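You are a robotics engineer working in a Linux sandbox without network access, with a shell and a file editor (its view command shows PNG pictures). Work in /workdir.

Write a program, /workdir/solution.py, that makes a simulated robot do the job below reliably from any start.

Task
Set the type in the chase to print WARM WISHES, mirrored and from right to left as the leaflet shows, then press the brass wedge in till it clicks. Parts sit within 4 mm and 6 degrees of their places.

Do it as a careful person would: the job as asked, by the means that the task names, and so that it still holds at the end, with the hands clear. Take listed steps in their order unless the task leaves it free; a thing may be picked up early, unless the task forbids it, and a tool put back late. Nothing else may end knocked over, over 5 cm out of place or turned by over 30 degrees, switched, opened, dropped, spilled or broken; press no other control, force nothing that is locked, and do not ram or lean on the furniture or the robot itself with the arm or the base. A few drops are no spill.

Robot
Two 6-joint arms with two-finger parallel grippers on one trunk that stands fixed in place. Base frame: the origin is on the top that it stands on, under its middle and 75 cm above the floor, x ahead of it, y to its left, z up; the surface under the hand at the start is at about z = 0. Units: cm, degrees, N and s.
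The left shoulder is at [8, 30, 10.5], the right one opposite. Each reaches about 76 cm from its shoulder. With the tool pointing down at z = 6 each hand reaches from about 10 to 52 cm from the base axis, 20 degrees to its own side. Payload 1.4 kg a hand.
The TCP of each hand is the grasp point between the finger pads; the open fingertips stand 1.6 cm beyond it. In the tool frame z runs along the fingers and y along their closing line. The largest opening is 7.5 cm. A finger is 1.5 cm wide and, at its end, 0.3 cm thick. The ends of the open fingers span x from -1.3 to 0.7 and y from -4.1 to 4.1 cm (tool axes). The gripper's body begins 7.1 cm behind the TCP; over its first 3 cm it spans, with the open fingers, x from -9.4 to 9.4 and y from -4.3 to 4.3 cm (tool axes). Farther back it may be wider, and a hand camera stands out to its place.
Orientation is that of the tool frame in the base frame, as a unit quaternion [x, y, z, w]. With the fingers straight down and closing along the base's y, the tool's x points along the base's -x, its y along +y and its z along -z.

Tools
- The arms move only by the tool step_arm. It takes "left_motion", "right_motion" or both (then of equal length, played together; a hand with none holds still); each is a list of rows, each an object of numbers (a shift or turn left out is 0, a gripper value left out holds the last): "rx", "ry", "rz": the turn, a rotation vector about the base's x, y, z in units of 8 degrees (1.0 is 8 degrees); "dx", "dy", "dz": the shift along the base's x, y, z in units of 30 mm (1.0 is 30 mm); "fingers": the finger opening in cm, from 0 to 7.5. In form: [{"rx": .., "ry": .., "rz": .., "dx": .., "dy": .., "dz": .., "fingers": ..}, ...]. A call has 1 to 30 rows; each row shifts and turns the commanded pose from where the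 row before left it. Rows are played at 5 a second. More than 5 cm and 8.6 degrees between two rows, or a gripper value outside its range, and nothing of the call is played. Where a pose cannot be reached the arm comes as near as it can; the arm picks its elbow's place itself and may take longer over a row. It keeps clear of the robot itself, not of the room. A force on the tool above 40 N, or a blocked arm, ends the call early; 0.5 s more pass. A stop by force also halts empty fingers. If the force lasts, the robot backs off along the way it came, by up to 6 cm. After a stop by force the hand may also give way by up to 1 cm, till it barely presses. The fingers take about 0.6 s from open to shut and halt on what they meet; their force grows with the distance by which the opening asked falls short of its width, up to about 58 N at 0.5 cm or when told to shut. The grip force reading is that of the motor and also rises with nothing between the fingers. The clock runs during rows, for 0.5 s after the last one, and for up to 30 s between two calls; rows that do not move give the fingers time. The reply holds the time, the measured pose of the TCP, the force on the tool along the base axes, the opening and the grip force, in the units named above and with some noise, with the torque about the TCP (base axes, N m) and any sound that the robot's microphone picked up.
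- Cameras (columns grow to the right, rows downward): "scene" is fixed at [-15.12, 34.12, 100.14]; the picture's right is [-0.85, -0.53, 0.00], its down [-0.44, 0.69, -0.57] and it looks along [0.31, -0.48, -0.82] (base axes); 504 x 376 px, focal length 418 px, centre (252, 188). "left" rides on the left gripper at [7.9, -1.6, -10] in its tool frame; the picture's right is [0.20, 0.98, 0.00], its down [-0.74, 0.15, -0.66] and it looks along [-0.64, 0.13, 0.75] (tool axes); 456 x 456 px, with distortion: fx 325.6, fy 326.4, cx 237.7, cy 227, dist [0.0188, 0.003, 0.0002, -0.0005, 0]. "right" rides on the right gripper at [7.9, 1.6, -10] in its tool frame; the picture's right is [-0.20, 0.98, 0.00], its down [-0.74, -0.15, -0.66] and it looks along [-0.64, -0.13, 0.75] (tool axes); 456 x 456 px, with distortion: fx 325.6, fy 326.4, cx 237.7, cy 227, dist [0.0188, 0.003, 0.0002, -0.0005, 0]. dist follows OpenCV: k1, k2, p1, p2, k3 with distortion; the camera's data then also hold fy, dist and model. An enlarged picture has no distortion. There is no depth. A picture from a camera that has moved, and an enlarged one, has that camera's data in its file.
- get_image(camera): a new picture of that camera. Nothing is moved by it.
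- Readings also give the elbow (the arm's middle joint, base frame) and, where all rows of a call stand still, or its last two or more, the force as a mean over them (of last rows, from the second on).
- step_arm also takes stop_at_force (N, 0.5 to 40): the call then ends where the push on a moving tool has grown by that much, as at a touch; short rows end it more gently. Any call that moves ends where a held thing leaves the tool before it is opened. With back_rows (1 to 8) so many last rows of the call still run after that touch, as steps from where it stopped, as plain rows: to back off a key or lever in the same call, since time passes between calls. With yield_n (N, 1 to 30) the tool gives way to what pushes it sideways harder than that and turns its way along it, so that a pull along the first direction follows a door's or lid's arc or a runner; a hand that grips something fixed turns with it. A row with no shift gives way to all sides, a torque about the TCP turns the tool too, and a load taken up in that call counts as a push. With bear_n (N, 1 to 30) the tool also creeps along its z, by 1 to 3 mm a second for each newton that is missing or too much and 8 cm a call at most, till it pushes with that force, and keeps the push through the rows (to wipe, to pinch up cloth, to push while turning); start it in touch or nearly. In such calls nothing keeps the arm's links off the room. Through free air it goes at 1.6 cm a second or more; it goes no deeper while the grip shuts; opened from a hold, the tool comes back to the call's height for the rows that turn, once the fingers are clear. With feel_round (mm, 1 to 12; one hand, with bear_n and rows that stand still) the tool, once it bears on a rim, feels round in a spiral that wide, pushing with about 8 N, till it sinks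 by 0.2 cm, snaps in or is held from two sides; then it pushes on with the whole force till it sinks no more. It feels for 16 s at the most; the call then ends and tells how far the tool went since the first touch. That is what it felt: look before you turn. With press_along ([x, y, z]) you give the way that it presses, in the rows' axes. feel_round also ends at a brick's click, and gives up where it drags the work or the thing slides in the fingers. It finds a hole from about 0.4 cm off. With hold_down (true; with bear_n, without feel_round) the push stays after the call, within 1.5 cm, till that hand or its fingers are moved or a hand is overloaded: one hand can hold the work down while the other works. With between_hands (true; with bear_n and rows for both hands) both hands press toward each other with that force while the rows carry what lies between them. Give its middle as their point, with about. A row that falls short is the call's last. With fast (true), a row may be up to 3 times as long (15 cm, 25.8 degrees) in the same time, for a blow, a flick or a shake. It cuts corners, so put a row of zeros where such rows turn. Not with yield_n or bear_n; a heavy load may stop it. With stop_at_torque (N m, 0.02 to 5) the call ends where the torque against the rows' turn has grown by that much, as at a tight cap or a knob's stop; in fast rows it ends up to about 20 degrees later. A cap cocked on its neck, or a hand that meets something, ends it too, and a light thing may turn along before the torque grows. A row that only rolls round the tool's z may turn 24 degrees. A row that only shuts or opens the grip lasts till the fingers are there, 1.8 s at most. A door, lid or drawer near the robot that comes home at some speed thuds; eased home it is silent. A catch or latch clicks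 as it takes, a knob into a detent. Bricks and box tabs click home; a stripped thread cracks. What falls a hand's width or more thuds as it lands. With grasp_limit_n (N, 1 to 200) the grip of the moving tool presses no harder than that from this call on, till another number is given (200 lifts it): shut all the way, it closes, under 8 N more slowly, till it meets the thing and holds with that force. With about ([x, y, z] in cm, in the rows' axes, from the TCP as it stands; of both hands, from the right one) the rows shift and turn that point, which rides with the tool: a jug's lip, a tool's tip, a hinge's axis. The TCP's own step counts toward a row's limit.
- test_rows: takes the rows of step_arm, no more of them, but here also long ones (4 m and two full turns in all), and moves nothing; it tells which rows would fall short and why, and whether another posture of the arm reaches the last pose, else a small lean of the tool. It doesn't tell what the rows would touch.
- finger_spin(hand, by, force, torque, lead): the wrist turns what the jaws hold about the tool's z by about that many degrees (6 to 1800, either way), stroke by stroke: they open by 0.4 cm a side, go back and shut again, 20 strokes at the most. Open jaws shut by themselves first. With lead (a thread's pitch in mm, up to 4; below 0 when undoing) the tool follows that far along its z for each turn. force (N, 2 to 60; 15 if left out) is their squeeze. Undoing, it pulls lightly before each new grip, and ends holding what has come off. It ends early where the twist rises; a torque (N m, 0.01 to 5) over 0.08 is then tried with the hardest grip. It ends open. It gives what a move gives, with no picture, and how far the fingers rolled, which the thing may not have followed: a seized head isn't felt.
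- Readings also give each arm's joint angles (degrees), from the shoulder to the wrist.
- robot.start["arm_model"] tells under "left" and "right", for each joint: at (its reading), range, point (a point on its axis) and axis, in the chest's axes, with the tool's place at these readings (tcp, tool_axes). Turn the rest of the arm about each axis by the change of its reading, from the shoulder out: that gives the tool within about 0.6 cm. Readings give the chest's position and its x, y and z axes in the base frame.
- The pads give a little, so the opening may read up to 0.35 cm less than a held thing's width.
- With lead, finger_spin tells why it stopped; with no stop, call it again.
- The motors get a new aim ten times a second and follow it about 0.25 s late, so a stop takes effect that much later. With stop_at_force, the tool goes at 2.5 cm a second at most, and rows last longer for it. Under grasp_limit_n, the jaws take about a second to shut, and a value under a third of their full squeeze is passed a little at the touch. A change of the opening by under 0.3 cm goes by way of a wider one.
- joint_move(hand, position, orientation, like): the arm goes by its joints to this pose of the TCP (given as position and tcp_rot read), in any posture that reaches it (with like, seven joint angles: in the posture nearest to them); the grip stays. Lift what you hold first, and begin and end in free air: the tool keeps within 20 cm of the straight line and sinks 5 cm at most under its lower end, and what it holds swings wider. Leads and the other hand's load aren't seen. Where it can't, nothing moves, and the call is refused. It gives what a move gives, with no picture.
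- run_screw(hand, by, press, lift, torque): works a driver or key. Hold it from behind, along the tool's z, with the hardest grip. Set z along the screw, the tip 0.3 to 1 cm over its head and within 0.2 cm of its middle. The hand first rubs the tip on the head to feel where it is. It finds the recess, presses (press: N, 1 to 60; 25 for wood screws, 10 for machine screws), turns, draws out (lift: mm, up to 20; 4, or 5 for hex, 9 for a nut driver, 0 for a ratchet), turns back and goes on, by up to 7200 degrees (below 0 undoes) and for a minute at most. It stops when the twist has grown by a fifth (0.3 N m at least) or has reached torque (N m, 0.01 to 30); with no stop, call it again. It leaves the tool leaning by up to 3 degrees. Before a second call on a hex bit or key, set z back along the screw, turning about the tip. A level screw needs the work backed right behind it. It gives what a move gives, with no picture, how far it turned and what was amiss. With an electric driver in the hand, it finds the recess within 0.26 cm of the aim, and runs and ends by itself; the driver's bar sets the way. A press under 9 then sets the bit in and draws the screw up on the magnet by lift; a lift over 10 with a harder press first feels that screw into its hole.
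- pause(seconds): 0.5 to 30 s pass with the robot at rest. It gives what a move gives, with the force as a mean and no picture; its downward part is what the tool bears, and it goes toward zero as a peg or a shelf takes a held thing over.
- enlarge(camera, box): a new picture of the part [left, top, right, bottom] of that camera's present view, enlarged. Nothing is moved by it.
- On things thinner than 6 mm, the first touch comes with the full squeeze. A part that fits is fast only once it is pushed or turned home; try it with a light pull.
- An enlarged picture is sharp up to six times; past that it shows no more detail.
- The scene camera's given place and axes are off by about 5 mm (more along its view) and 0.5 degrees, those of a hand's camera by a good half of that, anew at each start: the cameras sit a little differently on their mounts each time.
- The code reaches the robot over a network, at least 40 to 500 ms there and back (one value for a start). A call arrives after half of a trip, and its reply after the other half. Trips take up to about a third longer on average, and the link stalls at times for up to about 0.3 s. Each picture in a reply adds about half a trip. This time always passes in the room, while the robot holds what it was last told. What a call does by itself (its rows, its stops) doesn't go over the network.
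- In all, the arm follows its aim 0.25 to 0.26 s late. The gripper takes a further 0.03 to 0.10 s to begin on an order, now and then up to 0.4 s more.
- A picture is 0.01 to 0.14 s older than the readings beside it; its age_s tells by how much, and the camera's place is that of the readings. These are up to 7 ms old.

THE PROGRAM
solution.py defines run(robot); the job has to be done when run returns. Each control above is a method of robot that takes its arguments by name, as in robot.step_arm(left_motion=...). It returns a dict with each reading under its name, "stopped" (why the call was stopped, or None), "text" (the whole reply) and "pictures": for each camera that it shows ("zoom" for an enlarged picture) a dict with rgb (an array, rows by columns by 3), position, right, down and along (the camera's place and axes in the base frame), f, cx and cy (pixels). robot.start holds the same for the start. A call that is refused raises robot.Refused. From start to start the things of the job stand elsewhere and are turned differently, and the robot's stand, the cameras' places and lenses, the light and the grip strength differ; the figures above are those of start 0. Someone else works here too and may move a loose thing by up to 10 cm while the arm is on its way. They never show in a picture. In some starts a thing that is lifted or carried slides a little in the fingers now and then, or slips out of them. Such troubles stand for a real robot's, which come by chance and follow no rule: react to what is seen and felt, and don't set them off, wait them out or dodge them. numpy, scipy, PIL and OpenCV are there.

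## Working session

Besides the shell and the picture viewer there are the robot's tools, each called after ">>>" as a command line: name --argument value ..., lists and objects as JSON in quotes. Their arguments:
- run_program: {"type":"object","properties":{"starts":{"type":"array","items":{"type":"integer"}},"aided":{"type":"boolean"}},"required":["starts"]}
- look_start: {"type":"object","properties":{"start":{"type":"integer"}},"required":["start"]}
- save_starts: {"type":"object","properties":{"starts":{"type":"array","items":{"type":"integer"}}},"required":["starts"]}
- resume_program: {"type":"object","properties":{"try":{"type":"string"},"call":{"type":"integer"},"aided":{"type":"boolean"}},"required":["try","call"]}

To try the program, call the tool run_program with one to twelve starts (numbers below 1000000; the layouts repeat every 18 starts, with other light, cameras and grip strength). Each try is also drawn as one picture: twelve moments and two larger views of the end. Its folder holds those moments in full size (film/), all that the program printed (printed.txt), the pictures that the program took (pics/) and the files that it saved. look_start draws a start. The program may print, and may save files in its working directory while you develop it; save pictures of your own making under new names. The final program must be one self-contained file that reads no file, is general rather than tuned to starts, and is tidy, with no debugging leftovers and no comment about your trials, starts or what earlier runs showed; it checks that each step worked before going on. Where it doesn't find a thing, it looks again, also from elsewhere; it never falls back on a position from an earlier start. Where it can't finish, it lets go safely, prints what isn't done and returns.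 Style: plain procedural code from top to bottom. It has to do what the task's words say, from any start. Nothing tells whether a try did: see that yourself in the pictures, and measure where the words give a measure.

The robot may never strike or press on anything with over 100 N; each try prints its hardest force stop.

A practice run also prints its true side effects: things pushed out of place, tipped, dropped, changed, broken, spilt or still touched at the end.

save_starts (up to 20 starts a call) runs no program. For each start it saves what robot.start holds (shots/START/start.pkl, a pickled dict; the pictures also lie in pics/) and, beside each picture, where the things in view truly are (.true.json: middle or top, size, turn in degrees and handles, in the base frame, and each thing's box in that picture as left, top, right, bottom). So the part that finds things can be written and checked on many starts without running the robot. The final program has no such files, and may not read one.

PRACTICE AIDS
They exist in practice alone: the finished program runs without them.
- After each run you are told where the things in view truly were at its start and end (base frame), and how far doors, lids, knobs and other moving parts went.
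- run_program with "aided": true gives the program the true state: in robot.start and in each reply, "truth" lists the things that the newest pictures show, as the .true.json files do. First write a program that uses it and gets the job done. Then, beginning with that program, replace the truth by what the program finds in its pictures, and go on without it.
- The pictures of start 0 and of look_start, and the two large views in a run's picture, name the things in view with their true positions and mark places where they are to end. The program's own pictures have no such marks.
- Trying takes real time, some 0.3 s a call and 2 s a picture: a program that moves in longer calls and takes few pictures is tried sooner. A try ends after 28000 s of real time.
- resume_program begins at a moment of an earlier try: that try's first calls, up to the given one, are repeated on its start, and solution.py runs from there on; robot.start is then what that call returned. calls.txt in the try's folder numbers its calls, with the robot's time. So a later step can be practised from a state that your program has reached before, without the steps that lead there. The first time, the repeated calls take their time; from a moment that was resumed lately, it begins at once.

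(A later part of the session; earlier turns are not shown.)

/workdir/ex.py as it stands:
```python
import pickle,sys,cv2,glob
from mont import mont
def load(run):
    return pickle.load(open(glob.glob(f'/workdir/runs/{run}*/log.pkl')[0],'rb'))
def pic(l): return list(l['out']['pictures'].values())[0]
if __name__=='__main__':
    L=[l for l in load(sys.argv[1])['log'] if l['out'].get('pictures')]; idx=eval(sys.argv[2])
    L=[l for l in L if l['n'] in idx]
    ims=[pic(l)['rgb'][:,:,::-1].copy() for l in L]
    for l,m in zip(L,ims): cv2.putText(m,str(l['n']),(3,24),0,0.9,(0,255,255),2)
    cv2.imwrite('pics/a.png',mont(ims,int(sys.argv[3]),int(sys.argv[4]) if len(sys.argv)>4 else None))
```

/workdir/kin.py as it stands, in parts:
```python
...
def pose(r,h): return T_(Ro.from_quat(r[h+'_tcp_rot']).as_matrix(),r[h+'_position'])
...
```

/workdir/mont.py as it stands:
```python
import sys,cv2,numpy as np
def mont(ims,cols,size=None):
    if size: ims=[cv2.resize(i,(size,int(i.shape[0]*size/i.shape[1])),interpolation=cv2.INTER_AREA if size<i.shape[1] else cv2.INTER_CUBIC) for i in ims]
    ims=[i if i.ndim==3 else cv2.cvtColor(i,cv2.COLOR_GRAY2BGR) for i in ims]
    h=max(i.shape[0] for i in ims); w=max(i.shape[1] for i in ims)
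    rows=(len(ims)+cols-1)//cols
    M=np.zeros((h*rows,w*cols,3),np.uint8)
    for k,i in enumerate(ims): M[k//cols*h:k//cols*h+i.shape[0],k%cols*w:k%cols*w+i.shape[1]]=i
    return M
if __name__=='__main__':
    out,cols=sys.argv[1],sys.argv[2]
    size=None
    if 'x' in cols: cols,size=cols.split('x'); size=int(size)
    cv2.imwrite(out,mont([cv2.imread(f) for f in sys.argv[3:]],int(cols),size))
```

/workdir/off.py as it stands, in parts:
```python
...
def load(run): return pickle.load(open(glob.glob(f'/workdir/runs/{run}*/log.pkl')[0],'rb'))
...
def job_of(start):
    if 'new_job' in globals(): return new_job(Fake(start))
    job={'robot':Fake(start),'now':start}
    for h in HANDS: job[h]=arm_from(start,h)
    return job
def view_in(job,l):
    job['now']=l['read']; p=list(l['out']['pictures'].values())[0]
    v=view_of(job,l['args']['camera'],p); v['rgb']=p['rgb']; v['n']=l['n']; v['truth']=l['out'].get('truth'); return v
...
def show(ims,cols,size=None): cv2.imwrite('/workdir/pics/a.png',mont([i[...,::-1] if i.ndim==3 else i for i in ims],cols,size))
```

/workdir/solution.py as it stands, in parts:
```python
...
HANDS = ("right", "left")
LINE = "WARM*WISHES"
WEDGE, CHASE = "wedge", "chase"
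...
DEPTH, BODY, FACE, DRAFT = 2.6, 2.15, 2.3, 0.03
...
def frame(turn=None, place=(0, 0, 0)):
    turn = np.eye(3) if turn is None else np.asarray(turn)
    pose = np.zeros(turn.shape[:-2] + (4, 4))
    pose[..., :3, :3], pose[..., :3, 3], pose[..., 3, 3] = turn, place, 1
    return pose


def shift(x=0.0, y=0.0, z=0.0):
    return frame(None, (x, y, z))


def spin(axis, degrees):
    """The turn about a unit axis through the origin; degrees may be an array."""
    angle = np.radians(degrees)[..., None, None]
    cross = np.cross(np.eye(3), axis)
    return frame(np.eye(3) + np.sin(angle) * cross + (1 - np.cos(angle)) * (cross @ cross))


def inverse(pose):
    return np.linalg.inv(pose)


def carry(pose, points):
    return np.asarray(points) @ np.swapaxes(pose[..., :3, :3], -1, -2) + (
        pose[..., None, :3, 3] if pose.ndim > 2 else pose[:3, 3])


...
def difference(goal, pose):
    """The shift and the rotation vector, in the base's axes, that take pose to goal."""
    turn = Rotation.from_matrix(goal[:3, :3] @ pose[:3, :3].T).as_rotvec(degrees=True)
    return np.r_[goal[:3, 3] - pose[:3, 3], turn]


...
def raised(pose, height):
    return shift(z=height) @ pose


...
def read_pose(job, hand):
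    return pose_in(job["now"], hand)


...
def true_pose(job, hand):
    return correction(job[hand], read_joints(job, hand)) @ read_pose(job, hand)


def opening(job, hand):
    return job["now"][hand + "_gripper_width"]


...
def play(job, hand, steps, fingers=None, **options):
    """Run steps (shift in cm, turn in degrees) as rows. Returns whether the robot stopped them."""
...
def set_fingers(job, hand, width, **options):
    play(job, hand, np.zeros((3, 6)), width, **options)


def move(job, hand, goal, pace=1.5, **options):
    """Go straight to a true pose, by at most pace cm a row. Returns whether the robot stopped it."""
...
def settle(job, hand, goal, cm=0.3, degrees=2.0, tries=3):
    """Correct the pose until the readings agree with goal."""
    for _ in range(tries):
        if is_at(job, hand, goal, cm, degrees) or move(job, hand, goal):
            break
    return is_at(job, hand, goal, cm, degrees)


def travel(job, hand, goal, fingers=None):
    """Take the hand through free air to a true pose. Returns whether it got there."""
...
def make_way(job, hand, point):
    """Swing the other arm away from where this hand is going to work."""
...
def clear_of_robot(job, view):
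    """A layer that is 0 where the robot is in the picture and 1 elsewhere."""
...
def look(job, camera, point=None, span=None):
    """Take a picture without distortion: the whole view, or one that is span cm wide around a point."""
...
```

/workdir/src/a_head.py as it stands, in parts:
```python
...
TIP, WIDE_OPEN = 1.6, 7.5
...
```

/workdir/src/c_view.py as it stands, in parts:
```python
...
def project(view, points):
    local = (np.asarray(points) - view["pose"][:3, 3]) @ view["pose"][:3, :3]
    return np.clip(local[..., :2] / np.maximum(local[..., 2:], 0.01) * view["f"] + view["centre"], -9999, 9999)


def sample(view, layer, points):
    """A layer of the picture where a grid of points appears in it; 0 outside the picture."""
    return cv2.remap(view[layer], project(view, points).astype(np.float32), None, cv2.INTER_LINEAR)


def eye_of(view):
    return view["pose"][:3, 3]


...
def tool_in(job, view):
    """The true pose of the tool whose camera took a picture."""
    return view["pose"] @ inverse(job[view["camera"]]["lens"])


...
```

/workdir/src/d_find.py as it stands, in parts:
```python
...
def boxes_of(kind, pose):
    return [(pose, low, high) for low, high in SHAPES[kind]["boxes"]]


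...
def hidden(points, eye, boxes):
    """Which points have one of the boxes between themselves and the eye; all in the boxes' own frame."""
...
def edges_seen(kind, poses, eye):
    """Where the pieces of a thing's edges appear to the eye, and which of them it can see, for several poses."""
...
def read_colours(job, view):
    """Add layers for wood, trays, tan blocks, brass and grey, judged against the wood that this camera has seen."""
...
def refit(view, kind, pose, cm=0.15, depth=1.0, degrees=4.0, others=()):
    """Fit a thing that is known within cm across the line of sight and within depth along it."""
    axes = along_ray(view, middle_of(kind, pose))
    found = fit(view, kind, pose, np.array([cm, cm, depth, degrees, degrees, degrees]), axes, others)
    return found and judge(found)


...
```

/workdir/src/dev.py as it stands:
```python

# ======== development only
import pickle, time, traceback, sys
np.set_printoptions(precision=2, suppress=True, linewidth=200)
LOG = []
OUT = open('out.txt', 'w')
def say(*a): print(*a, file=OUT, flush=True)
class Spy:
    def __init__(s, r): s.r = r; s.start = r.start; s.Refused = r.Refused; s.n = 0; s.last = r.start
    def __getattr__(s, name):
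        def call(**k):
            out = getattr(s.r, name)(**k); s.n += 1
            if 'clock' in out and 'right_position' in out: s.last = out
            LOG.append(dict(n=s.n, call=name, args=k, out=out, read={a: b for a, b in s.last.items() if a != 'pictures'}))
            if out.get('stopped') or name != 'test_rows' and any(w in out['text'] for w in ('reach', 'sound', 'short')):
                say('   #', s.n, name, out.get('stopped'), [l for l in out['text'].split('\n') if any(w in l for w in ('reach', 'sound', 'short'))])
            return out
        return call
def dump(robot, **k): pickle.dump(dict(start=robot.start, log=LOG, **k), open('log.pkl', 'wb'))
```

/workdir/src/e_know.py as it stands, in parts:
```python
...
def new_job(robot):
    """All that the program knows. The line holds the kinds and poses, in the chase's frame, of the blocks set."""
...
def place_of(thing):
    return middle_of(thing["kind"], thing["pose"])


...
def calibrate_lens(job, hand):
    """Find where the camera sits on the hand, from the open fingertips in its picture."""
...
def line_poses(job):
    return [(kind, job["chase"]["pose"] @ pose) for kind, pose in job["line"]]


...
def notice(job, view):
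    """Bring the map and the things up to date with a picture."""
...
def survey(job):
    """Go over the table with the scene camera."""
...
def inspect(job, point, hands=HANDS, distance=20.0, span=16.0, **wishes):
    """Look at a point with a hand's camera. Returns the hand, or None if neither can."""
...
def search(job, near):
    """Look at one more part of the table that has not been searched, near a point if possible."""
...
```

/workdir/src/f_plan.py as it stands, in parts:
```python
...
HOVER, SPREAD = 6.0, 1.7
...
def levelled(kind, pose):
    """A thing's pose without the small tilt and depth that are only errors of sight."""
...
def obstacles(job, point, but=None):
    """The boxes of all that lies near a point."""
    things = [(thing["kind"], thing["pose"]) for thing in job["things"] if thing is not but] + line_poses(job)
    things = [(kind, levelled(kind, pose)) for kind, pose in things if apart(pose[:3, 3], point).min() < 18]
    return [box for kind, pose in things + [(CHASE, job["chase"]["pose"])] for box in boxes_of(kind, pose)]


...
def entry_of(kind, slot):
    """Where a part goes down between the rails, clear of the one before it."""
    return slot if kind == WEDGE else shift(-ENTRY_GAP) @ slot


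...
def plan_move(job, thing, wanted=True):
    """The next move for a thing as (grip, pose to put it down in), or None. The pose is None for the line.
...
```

View /workdir/pics/a.png

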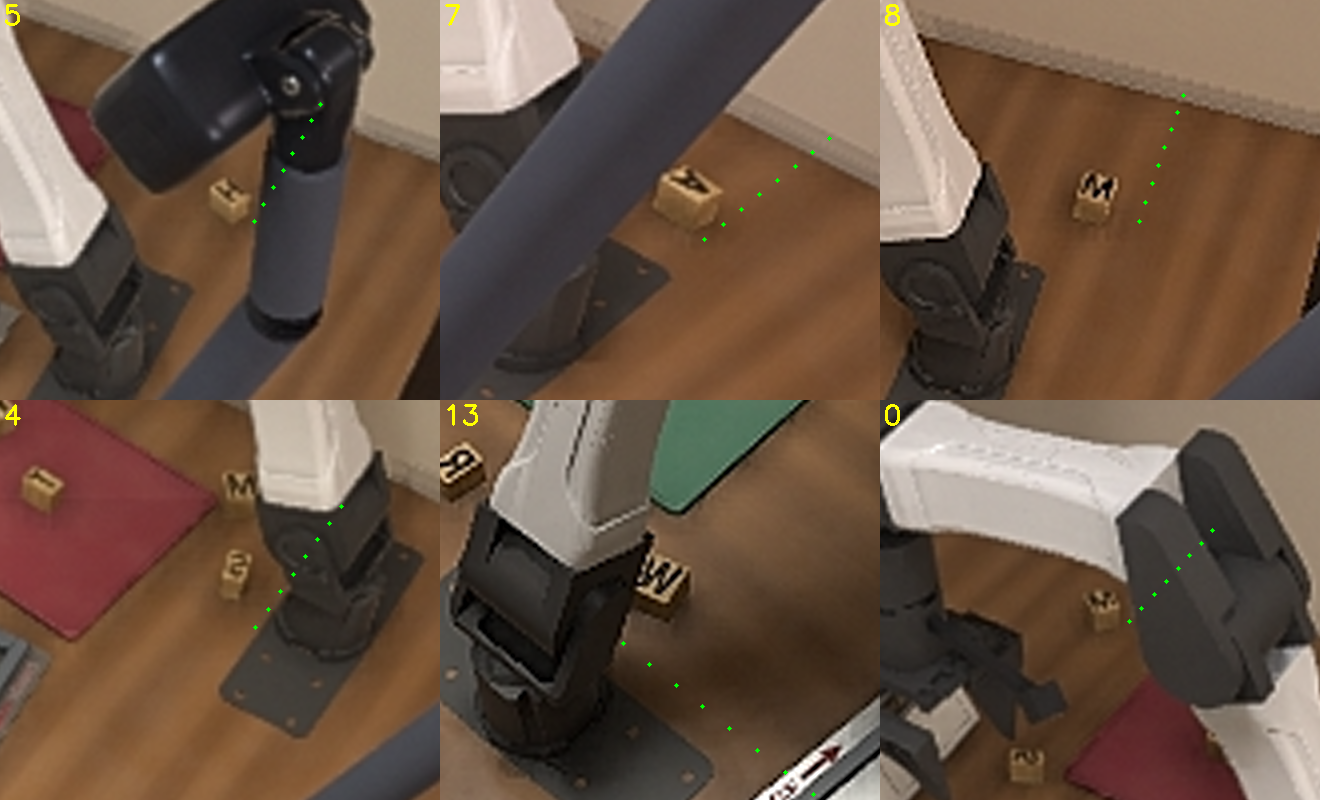

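```bash
cd /workdir
cat > src/g_work.py <<'EOF'
# ---------------------------------------------------------------- handling the parts

def forget(job, thing):
    job["things"] = [other for other in job["things"] if other is not thing]


def rise(job, hand, height=HOVER):
    move(job, hand, raised(true_pose(job, hand), height), pace=1.0)


def hover(job, hand, tool, fingers=None):
    """Bring the hand above a pose. A pose that it cannot get to is shunned from then on."""
    make_way(job, hand, tool[:3, 3])
    if travel(job, hand, raised(tool, HOVER), fingers):
        return True
    job["shunned"].append((hand, tool))
    return False


def sight_thing(job, hand, thing, cm):
    """Find a thing again in the hand's picture, within cm of where it was. Returns whether it is there."""
    place = place_of(thing)
    view = look(job, hand, place, 7 + 4 * cm)
    read_colours(job, view)
    found = refit(view, thing["kind"], thing["pose"], cm, 2 * cm, 4, obstacles(job, place, thing))
    say("   sight", thing["kind"], found and [round(found[k], 2) for k in ("sight", "body", "ink", "like", "score", "tan", "brass")], found and difference(found["pose"], thing["pose"]))
    if found is None or found["body"] < 0.55 or found["tan"] < 0.4:
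        return False
    thing["pose"] = found["pose"]
    return True


def pick(job, thing, grip):
    """Take a thing off the table. Returns whether the hand holds it."""
    hand, to_tool = grip["hand"], inverse(grip["in_hand"])
    if not hover(job, hand, levelled(thing["kind"], thing["pose"]) @ to_tool, grip["width"] + SPREAD):
        return False
    for cm, height in ((0.6, 3.0), (0.25, 0.0)):
        if not sight_thing(job, hand, thing, cm):
            return False
        move(job, hand, raised(thing["pose"] @ to_tool, height + 0.3), pace=0.8)
        settle(job, hand, raised(thing["pose"] @ to_tool, height), 0.15, 1.5)
        say("   at", difference(raised(thing["pose"] @ to_tool, height), true_pose(job, hand)))
    set_fingers(job, hand, 0)
    say("   closed", opening(job, hand), job["now"][hand + "_grasp_force"])
    job[hand]["held"] = {"kind": thing["kind"], "in_hand": grip["in_hand"], "width": opening(job, hand)}
    forget(job, thing)
    rise(job, hand)
    return True


def sight_load(job, hand, view):
    """Find how the load sits between the fingers. Returns whether it is there."""
    held, tool = job[hand]["held"], tool_in(job, view)
    view = {**view, "clear": clear_of_robot(job, view, [np.sign(job[hand]["lens"][1, 3])])}
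    found = fit(view, held["kind"], tool @ held["in_hand"], np.array([0.25, 0.08, 0.25, 1.5, 6, 1.5]), tool[:3, :3])
    say("   load", found and [round(found[k], 2) for k in ("sight", "body", "ink", "score")], found and difference(inverse(tool) @ found["pose"], held["in_hand"]), opening(job, hand))
    if found is None or found["body"] < 0.5:
        return False
    held["in_hand"] = inverse(tool) @ found["pose"]
    return True


def sight_chase(job, hand, view, cm, degrees):
    """Find the chase again around the load. Returns whether it is there."""
    chase, held = job["chase"], job[hand]["held"]
    parts = line_poses(job) + ([(held["kind"], tool_in(job, view) @ held["in_hand"])] if held else [])
    others = [(pose, low - 0.15, high + 0.25) for kind, part in parts for pose, low, high in boxes_of(kind, part)]
    found = fit(view, CHASE, chase["pose"], np.repeat([cm, degrees], 3), chase["pose"][:3, :3], others)
    say("   chase", found and [round(found[k], 2) for k in ("sight", "body", "score")], found and difference(inverse(chase["pose"]) @ found["pose"], np.eye(4)))
    if found is None or found["body"] < 0.55:
        return False
    chase["pose"] = found["pose"]
    return True


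def load_in_chase(job, hand):
    return inverse(job["chase"]["pose"]) @ true_pose(job, hand) @ job[hand]["held"]["in_hand"]


def steer(job, hand, goal, **options):
    """Move the load to a pose in the chase's frame."""
    return move(job, hand, job["chase"]["pose"] @ goal @ inverse(job[hand]["held"]["in_hand"]), **options)


def set_in_line(job, grip):
    hand, kind, slot = grip["hand"], grip["kind"], grip["slot"]
    held, entry = job[hand]["held"], entry_of(kind, slot)
    if not hover(job, hand, job["chase"]["pose"] @ entry @ inverse(held["in_hand"])):
        return False

    def report(tag):
        say("  ", tag, difference(load_in_chase(job, hand), entry), np.round(job["now"][hand + "_ft_force"]))

    for span, cm, degrees, height in ((40, 0.6, 1.5, 2.5), (14, 0.2, 0.5, 1.25), (10, 0.1, 0.3, 1.15)):
        view = look(job, hand, carry(true_pose(job, hand), 1.5 * Z), span)
        sight_load(job, hand, view)
        sight_chase(job, hand, view, cm, degrees)
        report("seen")
        for _ in range(4):
            steer(job, hand, raised(entry, height), pace=0.8)
            report("step")
            miss = np.abs(difference(load_in_chase(job, hand), raised(entry, height)))
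            if miss[1] < 0.03 and miss[2] < 0.1 and miss[5] < 0.7:
                break
    for height in (0.9, 0.7, 0.4, 0.1, 0.0):
        steer(job, hand, raised(entry, height), pace=0.2)
        report("down %.1f" % height)
    look(job, hand, carry(true_pose(job, hand), 1.5 * Z), 10)
    for _ in range(2):
        steer(job, hand, raised(slot, 0.03), pace=0.3)
        report("slide")
    set_fingers(job, hand, DEPTH + 0.9)
    job[hand]["held"] = None
    job["line"].append((kind, slot))
    rise(job, hand)
    look(job, hand, (job["chase"]["pose"] @ slot)[:3, 3], 14)
    return True


def put_down(job, hand, pose):
    held = job[hand]["held"]
    if not hover(job, hand, pose @ inverse(held["in_hand"])):
        return False
    sight_load(job, hand, look(job, hand, carry(true_pose(job, hand), Z), 8))
    tool = pose @ inverse(held["in_hand"])
    move(job, hand, raised(tool, 0.6), pace=0.8)
    settle(job, hand, tool, 0.1, 1.5, 2)
    say("   put", difference(tool, true_pose(job, hand)), np.round(job["now"][hand + "_ft_force"]))
    set_fingers(job, hand, held["width"] + SPREAD)
    job[hand]["held"] = None
    rise(job, hand)
    set_fingers(job, hand, WIDE_OPEN)
    notice(job, look(job, hand, pose[:3, 3], 14))
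    return True

EOF
cat >> src/dev.py <<'EOF'
def truth(job, name=None):
    t = job['robot'].truth or []
    t = t['things'] if isinstance(t, dict) else t
    return [x for x in t if name is None or name in x['name']]
def kind_of(name):
    if name.startswith('letter'): return name.split()[1].upper()
    return {'snowflake block':'*','brass wedge':WEDGE,'type chase':CHASE}.get(name)
def true_line(job):
    c = truth(job, 'chase')
    if not c: return 'no truth'
    c = c[0]; inv = inverse(shift(*c['centre']) @ spin(Z, c['yaw']) @ shift(z=-0.9)); out = f"chase {c['centre']} {c['yaw']}: "
    for x in truth(job):
        p = carry(inv, np.array(x['centre'])); k = kind_of(x['name'])
        if k and k != CHASE and abs(p[0]) < 13 and abs(p[1]) < 4: out += f" {k}({p[0]:.1f},{p[1]:.1f},{p[2]:.1f},y{(x['yaw']-c['yaw']+180)%360-180:.0f},t{x['tilt']})"
    return out
EOF
python - <<'EOF'
s=open('/workdir/src/dev.py').read()
s=s.replace("s.last = r.start\n","s.last = r.start; s.truth = r.start.get('truth')\n").replace("s.n += 1\n","s.n += 1\n            if out.get('pictures'): s.truth = out.get('truth')\n")
open('/workdir/src/dev.py','w').write(s)
EOF
cat > prog.py <<'EOF'
def run(robot):
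    robot=Spy(robot); t0=time.time(); job=new_job(robot)
    try:
        say([calibrate_lens(job,h) for h in HANDS])
        survey(job)
        say('chase',job['chase'] and job['chase']['pose'][:3,3], ''.join(t['kind'][0] if t['sure'] else '?' for t in job['things']),time.time()-t0)
        inspect(job,job['chase']['pose'][:3,3],distance=30,span=45)
        for kind in [*LINE[:3]]:
            for attempt in range(4):
                c=[t for t in job['things'] if t['kind']==kind and t['sure']]
                if not c: say('no',kind); search(job,job['chase']['pose'][:3,3]); continue
                t=max(c,key=lambda t:t['score'])
                if t['camera']=='scene':
                    inspect(job,place_of(t)); continue
                grip,put=plan_move(job,t); say(kind,robot.n,grip['hand'],grip['lean'],'camera side',np.sign(grip['in_hand'][0,0]),put is None or put[:2,3],time.time()-t0)
                if not pick(job,t,grip): say('pick failed'); inspect(job,place_of(t)); continue
                if put is None:
                    set_in_line(job,grip); say(true_line(job)); break
                put_down(job,grip['hand'],put)
    except Exception: say(traceback.format_exc()); print('CRASH')
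    dump(robot); print(time.time()-t0)
EOF
cat > mk.sh <<'EOF'
cat src/[a-z]_*.py src/dev.py prog.py > solution.py; python -c "import ast;ast.parse(open('solution.py').read())"
EOF
sh mk.sh
```

```text
(no output)
```

>>> run_program --starts '[11,15]' --aided true

```text
start 11: the program ran to its end; ended at 165 s after 122 calls; force stops 0; side effects: none; picture: runs/010_start11/film.png
truly, at the start (base frame, cm): type chase middle [25.4, -23.4, 0.9], turned -90.0 degrees; letter w block middle [46.1, -3.2, 1.2], turned 163.0 degrees; letter a block middle [35.7, -13.1, 1.2], turned 41.0 degrees; letter r block middle [30.2, 0.5, 1.6], turned 152.0 degrees; letter m block middle [33.0, -21.9, 1.2], turned -132.0 degrees; letter w block middle [43.4, -29.2, 1.3], turned 168.0 degrees; letter i block middle [38.7, -26.0, 1.4], turned -46.0 degrees; letter s block middle [43.5, -50.4, 1.2], turned 110.0 degrees; letter h block middle [22.2, -52.9, 1.6], turned 61.0 degrees; letter e block middle [40.2, 10.6, 1.2], turned -148.0 degrees; letter s block middle [12.0, -44.6, 1.2], turned 147.0 degrees; brass wedge middle [42.2, -17.8, 1.6], turned 112.0 degrees; printed proof card middle [39.9, -29.2, 0.1], turned -91.0 degrees; round album tag middle [44.5, 24.0, 1.8], turned -86.0 degrees; snowflake stud middle [32.8, 29.5, 0.4], turned -90.0 degrees; teal album cover middle [44.5, 39.5, 2.3], turned -91.0 degrees
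truly, at the end (base frame, cm): type chase middle [25.4, -23.4, 0.9], turned -89.0 degrees; letter w block middle [25.5, -33.2, 2.1], turned 154.0 degrees; letter a block middle [25.5, -30.9, 2.5], turned -90.0 degrees; letter r block middle [26.9, -28.0, 3.0], turned -79.0 degrees; letter m block middle [33.0, -21.9, 1.2], turned -132.0 degrees; snowflake block middle [15.3, -33.1, 1.2], turned 65.0 degrees; letter w block middle [43.4, -26.0, 1.3], turned 179.0 degrees; letter i block middle [38.7, -26.0, 1.4], turned -46.0 degrees; letter s block middle [43.5, -50.4, 1.2], turned 110.0 degrees; letter h block middle [22.2, -52.9, 1.6], turned 61.0 degrees; letter e block middle [40.2, 10.6, 1.2], turned -148.0 degrees; letter s block middle [12.0, -44.6, 1.2], turned 147.0 degrees; brass wedge middle [42.2, -17.8, 1.6], turned 112.0 degrees; snowflake stud middle [32.8, 29.5, 0.4], turned -90.0 degrees; snowflake stud middle [27.5, 29.5, 0.4], turned -90.0 degrees; paper leaf spray middle [31.0, 22.5, 1.1], turned -90.0 degrees
190.22019052505493

start 15: the program ran to its end; ended at 145 s after 118 calls; force stops 1, the hardest at 40 N; side effects: none; picture: runs/010_start15/film.png
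truly, at the start (base frame, cm): type chase middle [27.9, -12.3, 0.9], turned -88.0 degrees; letter w block middle [36.2, -5.4, 1.2], turned -27.0 degrees; letter a block middle [18.2, -3.6, 1.2], turned -123.0 degrees; letter r block middle [43.2, 13.1, 1.2], turned -31.0 degrees; letter m block middle [40.3, -22.9, 1.4], turned 2.0 degrees; snowflake block middle [31.5, 15.8, 1.6], turned -134.0 degrees; letter w block middle [36.8, -35.7, 1.6], turned 155.0 degrees; letter i block middle [38.2, 23.5, 1.2], turned 105.0 degrees; letter s block middle [11.7, -41.3, 1.2], turned 103.0 degrees; letter h block middle [39.2, -30.0, 1.6], turned 156.0 degrees; letter e block middle [41.4, -5.8, 1.2], turned -34.0 degrees; letter s block middle [18.2, -41.4, 1.2], turned -145.0 degrees; brass wedge middle [45.3, -9.1, 0.7], turned -130.0 degrees; round album tag middle [44.5, 34.0, 1.8], turned -86.0 degrees; paper leaf spray middle [31.0, 32.5, 1.1], turned -90.0 degrees; leaf rest middle [31.0, 32.5, 0.4], turned -90.0 degrees
truly, at the end (base frame, cm): type chase middle [27.9, -12.3, 0.9], turned -88.0 degrees; letter w block middle [29.1, -24.0, 3.0], turned -93.0 degrees; letter a block middle [28.1, -20.1, 2.0], turned -87.0 degrees; letter r block middle [28.2, -17.0, 2.4], turned -88.0 degrees; letter m block middle [40.3, -22.9, 1.4], turned 2.0 degrees; snowflake block middle [31.5, 15.8, 1.6], turned -134.0 degrees; letter w block middle [36.8, -35.7, 1.6], turned 155.0 degrees; letter i block middle [38.2, 23.5, 1.2], turned 105.0 degrees; letter h block middle [39.2, -30.0, 1.6], turned 156.0 degrees; letter e block middle [41.4, -5.8, 1.2], turned -34.0 degrees; letter s block middle [18.2, -41.4, 1.2], turned -145.0 degrees; brass wedge middle [45.3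, -9.1, 0.7], turned -130.0 degrees; printed proof card middle [41.3, -17.1, 0.1], turned -113.0 degrees; letter t block middle [32.4, -36.6, 1.6], turned -84.0 degrees; red type tray middle [32.4, -36.6, 0.4], turned -86.0 degrees; green type tray middle [29.5, 11.5, 0.4], turned -90.0 degrees
171.6252040863037
```

```bash
cd /workdir && cut -c1-150 runs/010_start15/out.txt | head -120
```

```text
[True, True]
chase [ 28.5  -13.51   0.43] SSAMWHwW?E*RONI 26.811391592025757
W 13 right -12 camera side 1.0 True 31.335116386413574
   sight W [np.float64(1.0), np.float64(0.89), np.float64(0.78), np.float64(0.81), np.float64(11.77), np.float64(0.57), np.float64(0.0)] [-0.38 -0.58 
   at [-0.12  0.01  0.03 -0.26  0.3   0.11]
   sight W [np.float64(1.0), np.float64(0.9), np.float64(0.81), np.float64(0.73), np.float64(13.9), np.float64(0.59), np.float64(0.0)] [ 0.17 -0.2   0
   at [-0.07  0.03 -0.03  0.01 -0.17 -0.01]
   closed 2.49 50.9
   load [np.float64(0.8), np.float64(0.86), np.float64(0.71), np.float64(8.73)] [ 0.01 -0.02  0.02  0.08  1.22  0.02] 2.49
   chase [np.float64(0.46), np.float64(0.43), np.float64(-7.08)] [ 0.77 -0.25  0.73  0.18  2.05  3.16]
   seen [-0.11 -0.12  6.4   0.39 -1.67  0.41] [4. 2. 1.]
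   step [ 0.14 -0.09  2.79  0.71  0.14 -0.66] [-2. -2. -0.]
   step [ 0.15 -0.12  2.23 -0.57 -0.26 -0.23] [-4. -1. -1.]
   step [-0.13  0.14  2.51  0.12  0.13  0.25] [2. 0. 0.]
   step [-0.08  0.1   2.52  0.04  0.05  0.24] [1. 1. 0.]
   load [np.float64(0.81), np.float64(0.83), np.float64(0.78), np.float64(9.49)] [-0.02  0.01 -0.   -0.28 -0.45 -0.09] 2.49
   chase [np.float64(0.39), np.float64(0.29), np.float64(-16.65)] [ 0.16 -0.32 -0.15 -0.05  0.07 -0.26]
   seen [-0.11  0.09  2.52 -0.25  0.5   0.28] [1. 1. 0.]
   step [-0.07 -0.12  1.36  0.05  0.42 -0.26] [-2. -4. -1.]
   step [ 0.05 -0.01  1.32  0.18 -0.07 -0.1 ] [-0.  0.  1.]
   load [np.float64(0.81), np.float64(0.77), np.float64(0.72), np.float64(7.73)] [-0.01 -0.    0.01  0.06 -0.12 -0.16] 2.49
   chase [np.float64(0.31), np.float64(0.25), np.float64(-13.38)] [-0.08 -0.01  0.    0.   -0.03  0.06]
   seen [ 0.04 -0.01  1.31  0.21  0.05  0.07] [-0.  0.  1.]
   step [-0.06 -0.02  1.09 -0.04 -0.03  0.13] [-0. -2.  1.]
   down 0.9 [-0.06  0.09  0.9  -0.03 -0.02  0.04] [1. 0. 1.]
   down 0.7 [ 0.12 -0.01  0.62 -0.17 -0.02 -0.13] [1. 1. 2.]
   down 0.4 [-0.06 -0.01  0.54 -0.03 -0.02  0.04] [ 1. -1.  1.]
   down 0.1 [-0.    0.05  0.28  0.07  0.06 -0.11] [1. 1. 3.]
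   down 0.0 [-0.04  0.06  0.26  0.21  0.05  0.07] [2. 1. 4.]
   slide [0.4  0.26 0.22 1.23 0.42 0.52] [2. 6. 9.]
   slide [0.63 0.18 0.21 0.76 0.28 0.3 ] [-1.  2.  6.]
chase [27.9, -12.3, 0.9] -88.0:  W(11.7,0.8,3.0,y-5,t0)
A 49 right 0 camera side 1.0 True 75.95484042167664
   sight A [np.float64(1.0), np.float64(0.8), np.float64(0.76), np.float64(0.89), np.float64(8.88), np.float64(0.73), np.float64(0.0)] [ 0.19 -0.09  0
   at [-0.06 -0.01 -0.01  0.06  0.08  0.18]
   sight A [np.float64(1.0), np.float64(0.83), np.float64(0.79), np.float64(0.86), np.float64(9.76), np.float64(0.73), np.float64(0.0)] [ 0.03  0.   -
   at [ 0.03  0.11  0.05  0.19 -0.36  0.11]
   closed 2.52 50.5
   load [np.float64(0.77), np.float64(0.89), np.float64(0.73), np.float64(7.8)] [-0.07 -0.06 -0.01  0.32  0.15 -0.15] 2.52
   chase [np.float64(0.48), np.float64(0.73), np.float64(26.68)] [-0.28 -0.96 -0.64  2.36  0.94  1.52]
   seen [-0.34  1.12  7.08 -2.08 -0.61 -1.43] [3. 2. 2.]
   step [ 0.16 -0.1   2.54 -0.77 -0.01 -0.39] [ 2. -0.  1.]
   step [ 0.04 -0.03  2.49 -0.04  0.05  0.19] [ 1. -0.  0.]
   step [-0.05 -0.03  2.48  0.05  0.13  0.19] [ 0.  0. -0.]
   load [np.float64(0.77), np.float64(0.84), np.float64(0.75), np.float64(7.28)] [ 0.08  0.02 -0.08 -0.27  0.74 -0.06] 2.52
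   chase [np.float64(0.39), np.float64(0.72), np.float64(18.96)] [-0.   -0.08  0.11  0.17  0.1   0.48]
   seen [ 0.03 -0.02  2.46 -0.39 -0.71 -0.23] [ 0.  0. -0.]
   step [ 0.02  0.11  1.35  0.36 -0.01 -0.25] [-0.  1.  1.]
   step [ 0.03 -0.02  1.18  0.27 -0.25 -0.  ] [ 1.  1. -0.]
   load [np.float64(0.77), np.float64(0.73), np.float64(0.74), np.float64(5.75)] [-0.   -0.   -0.01  0.06 -0.61  0.14] 2.52
   chase [np.float64(0.17), np.float64(0.59), np.float64(3.84)] [ 0.   -0.04  0.03  0.12 -0.16  0.02]
   seen [ 0.03  0.02  1.15  0.21  0.51 -0.16] [ 1.  1. -0.]
   step [-0.01 -0.06  1.09 -0.12  0.37  0.09] [-1. -1.  0.]
   step [-0.09 -0.02  1.13  0.12 -0.21  0.18] [-1. -1. -1.]
   down 0.9 [-0.05  0.06  1.09  0.2   0.03  0.1 ] [1. 1. 0.]
   down 0.7 [ 0.08 -0.02  0.71 -0.37 -0.19 -0.15] [-4.  1. -0.]
   down 0.4 [ 0.01  0.03  0.42 -0.13  0.04 -0.07] [-0.  0.  1.]
   down 0.1 [-0.05 -0.01  0.19  0.04  0.03  0.17] [2. 1. 4.]
   down 0.0 [ 0.07  0.01  0.17  0.12  0.11 -0.06] [1. 2. 3.]
   slide [0.2  0.03 0.18 0.18 0.84 0.09] [-0.  4.  9.]
   slide [0.31 0.01 0.18 0.09 1.09 0.07] [-1.  4.  6.]
chase [27.9, -12.3, 0.9] -88.0:  W(11.7,0.8,3.0,y-5,t0) A(7.8,-0.1,2.0,y1,t0)
R 82 left 26 camera side -1.0 True 118.63743424415588
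   sight R [np.float64(1.0), np.float64(0.83), np.float64(0.56), np.float64(0.79), np.float64(7.39), np.float64(0.78), np.float64(0.0)] [ 0.37  0.35  
   at [ 0.01  0.03 -0.02  0.07 -0.1   0.2 ]
   sight R [np.float64(1.0), np.float64(0.91), np.float64(0.45), np.float64(0.69), np.float64(7.8), np.float64(0.8), np.float64(0.0)] [-0.08  0.04  0.
   at [-0.11 -0.04 -0.05  0.06  0.09 -0.02]
   closed 2.5 50.7
   load [np.float64(0.81), np.float64(0.86), np.float64(0.5), np.float64(5.22)] [ 0.2  -0.03 -0.13  0.02  3.32 -0.57] 2.5
   chase [np.float64(0.3), np.float64(0.82), np.float64(25.27)] [-0.97  0.87  0.81 -0.42 -2.28 -3.5 ]
   seen [ 0.79 -0.47  5.39  0.18  5.16  4.44] [  6. -11.   4.]
   step [-0.01 -0.05  2.15 -0.26  0.54 -0.09] [  6. -11.   2.]
   step [ 0.    0.01  2.45  0.19 -0.14  0.02] [ 1. -4.  1.]
   load [np.float64(0.83), np.float64(0.87), np.float64(0.58), np.float64(6.51)] [-0.    0.02  0.06 -0.19  1.24 -0.19] 2.5
   chase [np.float64(0.27), np.float64(0.78), np.float64(18.37)] [-0.1   0.26 -0.03  0.17 -0.79 -0.09]
   seen [ 0.18 -0.21  2.36  0.11  1.89  0.38] [ 1. -4.  1.]
   step [ 0.04 -0.17  1.3  -0.09  0.3  -0.11] [ 3. -5.  1.]
   step [-0.01  0.11  1.3  -0.19 -0.21  0.19] [ 1. -3. -1.]
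   step [-0.   -0.17  1.12  0.06 -0.12 -0.41] [-3.  6. -2.]
   step [ 0.08  0.03  1.49  0.39 -0.24 -0.08] [ 4. -5.  0.]
   load [np.float64(0.83), np.float64(0.84), np.float64(0.49), np.float64(5.08)] [-0.01  0.    0.03  0.01  0.24  0.03] 2.5
   chase [np.float64(0.23), np.float64(0.77), np.float64(16.18)] [ 0.01 -0.15 -0.01  0.11 -0.15 -0.12]
   seen [0.1  0.2  1.46 0.28 0.14 0.02] [ 4. -5.  0.]
   step [-0.02  0.21  1.18  0.03 -0.08 -0.05] [  5. -10.   2.]
   step [ 0.04  0.09  1.13  0.11 -0.16 -0.03] [ 1. -4.  2.]
   step [-0.06  0.05  1.11 -0.04  0.   -0.07] [-1.  2. -0.]
   step [-0.04 -0.09  1.24 -0.09  0.17  0.18] [ 5. -7.  1.]
   down 0.9 [ 0.    0.01  1.22 -0.05  0.07  0.27] [-1. -0.  1.]
   down 0.7 [ 0.11  0.01  1.07  0.11 -0.16 -0.02] [ 1. -2.  3.]
   down 0.4 [ 0.11  0.16  1.04  0.41 -0.69  0.05] [ 2. -2.  4.]
   down 0.1 [ 0.23  0.03  0.98  0.64 -0.95  0.02] [-0.  1.  8.]
   down 0.0 [ 0.22  0.13  0.97  0.49 -0.95 -0.02] [-0.  1.  8.]
   slide [ 0.86  0.25  0.89  0.18 -0.86  0.23] [-4. 10.  8.]
   slide [ 0.96  0.22  0.87  0.   -0.84  0.28] [-3.  4. 13.]
   # 116 step_arm stopped in row 1 (left hand): the force on the tool passed its limit at 40 N (the readings are from after the stop); the commanded p
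chase [27.9, -12.3, 0.9] -88.0:  W(11.7,0.8,3.0,y-5,t0) A(7.8,-0.1,2.0,y1,t0) R(4.7,0.1,2.4,y0,t66)
```

```bash
cd /workdir && python - <<'EOF'
from ex import *
L=[l for l in load('010_start15')['log'] if l['out'].get('pictures')]
print([l['n'] for l in L])
EOF
python ex.py 010_start15 "[22,27,30,42,58,62,65,76,92,95,100,110,117]" 4 340
```

```text
[1, 2, 3, 4, 5, 6, 7, 8, 9, 10, 11, 13, 16, 19, 27, 32, 35, 42, 47, 49, 51, 54, 60, 64, 67, 75, 80, 82, 84, 88, 95, 98, 103, 113, 118]
```

```bash
cd /workdir && python ex.py 010_start15 "[13,27,32,35,42,60,67,75,95,98,103,113]" 4 340
```

```text
(no output)
```

View /workdir/pics/a.png

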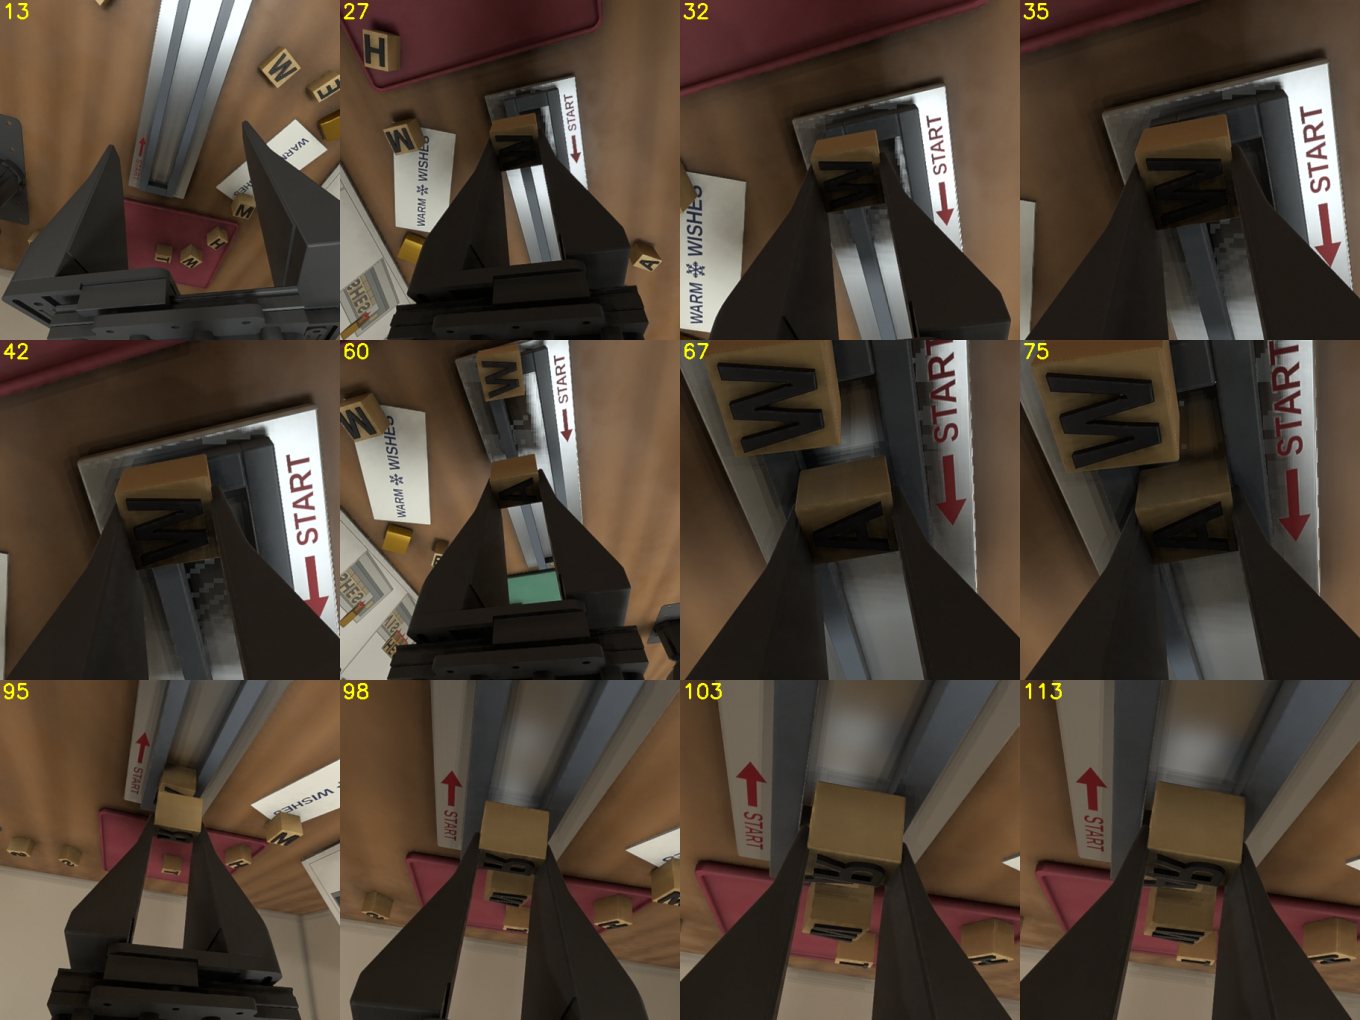

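```bash
cd /workdir && cat >> src/dev.py <<'EOF'
FITS = []
_fit = fit
def fit(view, kind, pose, spread, axes=np.eye(3), others=()):
    r = _fit(view, kind, pose, spread, axes, others)
    if sys._getframe(1).f_code.co_name.startswith('sight') or sys._getframe(2).f_code.co_name.startswith('sight'):
        inv = inverse(view['pose'])
        FITS.append(dict(n=max(l['n'] for l in LOG if l['out'].get('pictures')), kind=kind, cam=view['pose'], prior=pose, spread=spread, axes=axes, others=others, res=r and {k: v for k, v in r.items() if k != 'view'}))
    return r
def f2(found, keys=('sight','body','ink','score')): return found and ' '.join('%s %.2f' % (k, found[k]) for k in keys)
EOF
sed -i "s/def dump(robot, \*\*k): pickle.dump(dict(start=robot.start, log=LOG, \*\*k)/def dump(robot, **k): pickle.dump(dict(start=robot.start, log=LOG, fits=FITS, **k)/" src/dev.py
cat >> off.py <<'EOF'

def draw(im,view,kind,pose,col,k=1,others=()):
    P,H,seen=(x[0] for x in edges_seen(kind,pose[None],eye_of(view)))
    for o,lo,hi in others: seen&=~hidden(carry(inverse(o),P),carry(inverse(o),eye_of(view)),[(lo,hi)])
    seen&=sample(view,'clear',P[None])[0]>.99
    for p,h in zip(P[seen],H[seen]):
        a,b=(((project(view,p+s*h*.45)+.5)*k-.5)*16 for s in(1,-1)); cv2.line(im,a.astype(int).tolist(),b.astype(int).tolist(),col,1,cv2.LINE_AA,4)
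def bright(rgb,k=1):
    im=(255*(rgb/255.)**.6).astype(np.uint8); return cv2.resize(im,None,fx=k,fy=k,interpolation=cv2.INTER_CUBIC)
EOF
cat > t24.py <<'EOF'
from off import *
d=load('010_start15'); job=job_of(d['start']); L={l['n']:l for l in d['log']}
ims=[]
for n in (67,103):
    v=view_in(job,L[n]); im=bright(v['rgb'],1.5); ims.append(im)
    t=v['tone']; g=np.hypot(*[np.linalg.norm(x*[1,1.3,3],axis=-1) for x in np.gradient(t,axis=(0,1))]); ims.append(cv2.resize(np.clip(g*4000,0,255).astype(np.uint8),None,fx=1.5,fy=1.5))
show(ims,2)
EOF
python t24.py
```

```text
(no output)
```

View /workdir/pics/a.png

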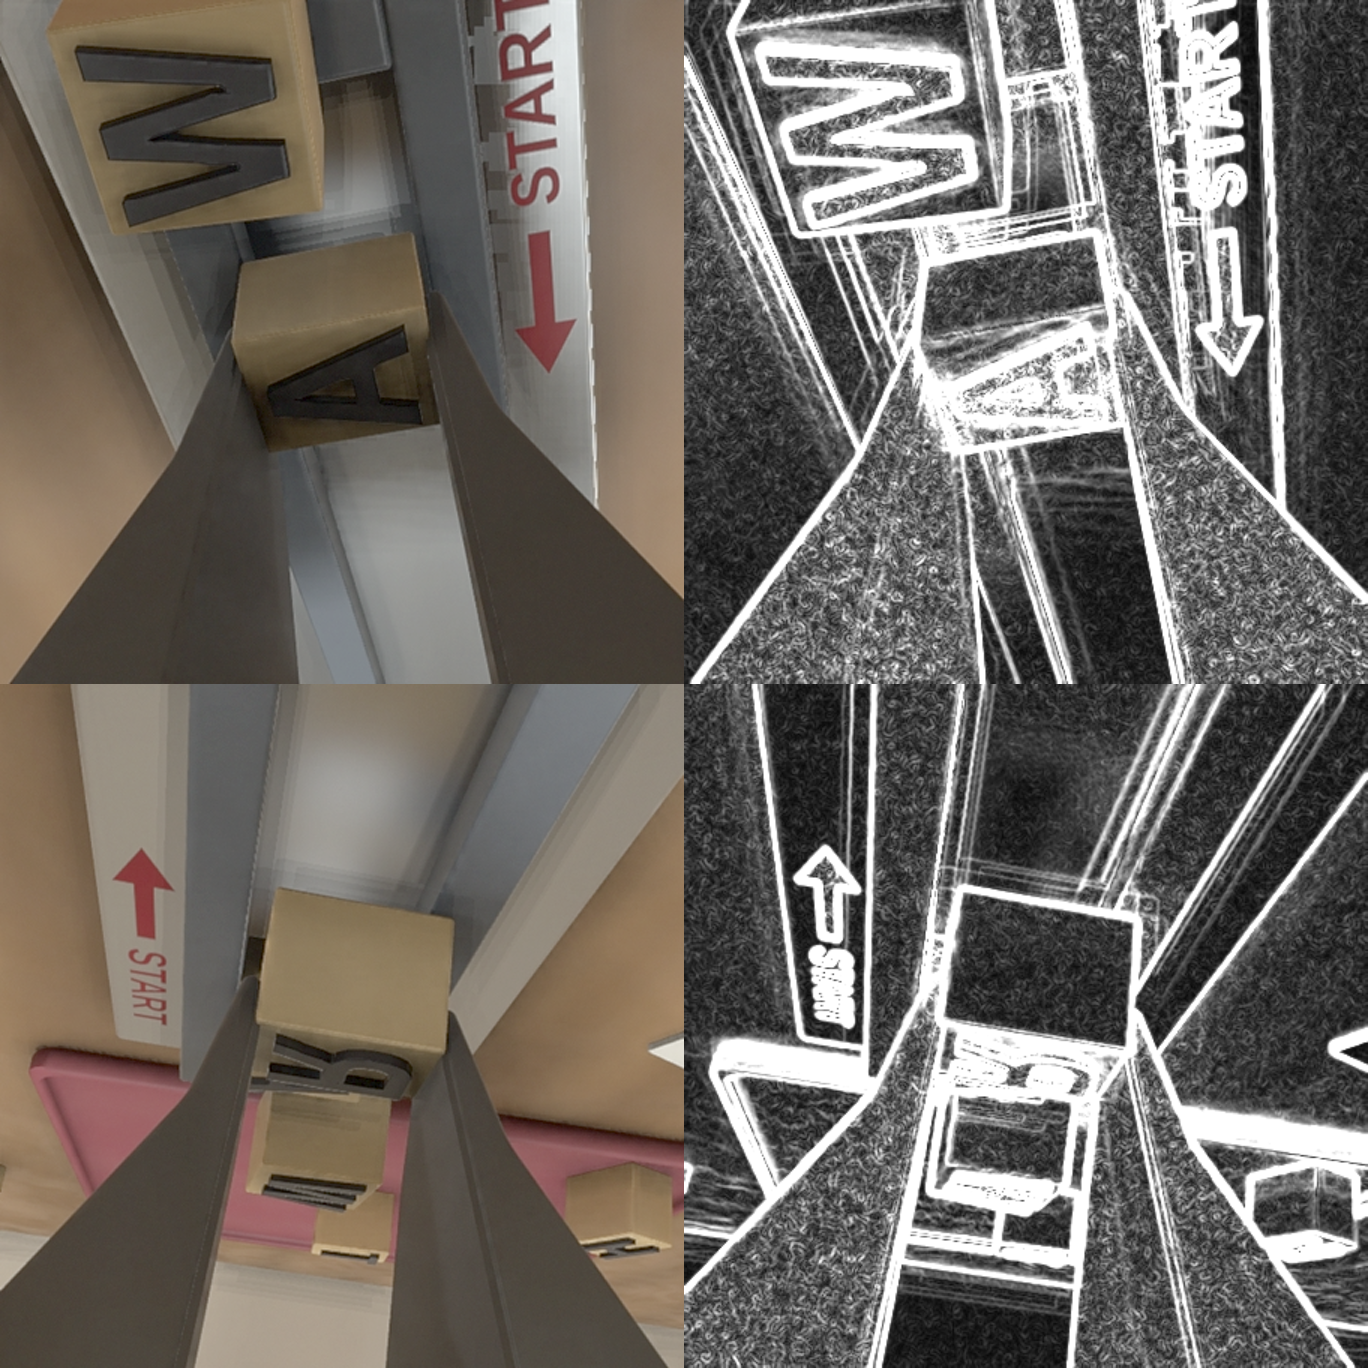

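```bash
cd /workdir
sed -n 64,72p runs/010_start15/calls.txt | cut -c1-150
cat > prog.py <<'EOF'
def run(robot):
    robot=Spy(robot); job={'robot':robot,'now':robot.start}; h='right'
    play(job,h,np.zeros((1,6))); p0=read_pose(job,h)
    def rep(tag): say(tag,difference(read_pose(job,h),p0),np.round(job['now'][h+'_ft_force']),job['now']['clock'],job['now']['stopped'])
    def pic():
        robot.enlarge(camera=h,box=[130,100,340,310]); say('    ',true_line(job))
    def go(step,n,**k): play(job,h,[np.array(step,float)/n]*n,**k)
    rep('start')
    go([0.45,0,0.15,0,-8,0],3,about=[0,0,-2.8]); rep('tilted'); pic()
    down=dict(bear_n=2,press_along=[0,0,-1])
    go([0]*6,4,**down); rep('bear'); say(job['now']['text'][:400]); pic()
    for i in range(4):
        go([-0.2,0,0,0,0,0],3,**down); rep('sweep')
    pic()
    go([0.25,0,0,0,8,0],5,about=[0,0,-2.0],**down); rep('unroll'); pic()
    for i in range(4): go([0,0,0.15,0,0,0],1); rep('up')
    for i in range(4): go([0,-0.25,0,0,0,0],1); rep('slide')
    for i in range(5): go([0.3,0,0,0,0,0],2); rep('push side')
    pic()
    dump(robot)
EOF
sh mk.sh
```

```text
64 82.2 s enlarge
65 83.4 s step_arm
66 84.3 s step_arm
67 84.4 s enlarge
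68 85.3 s step_arm
69 86.2 s step_arm
70 87.2 s step_arm
71 88.3 s step_arm
72 89.3 s step_arm
```

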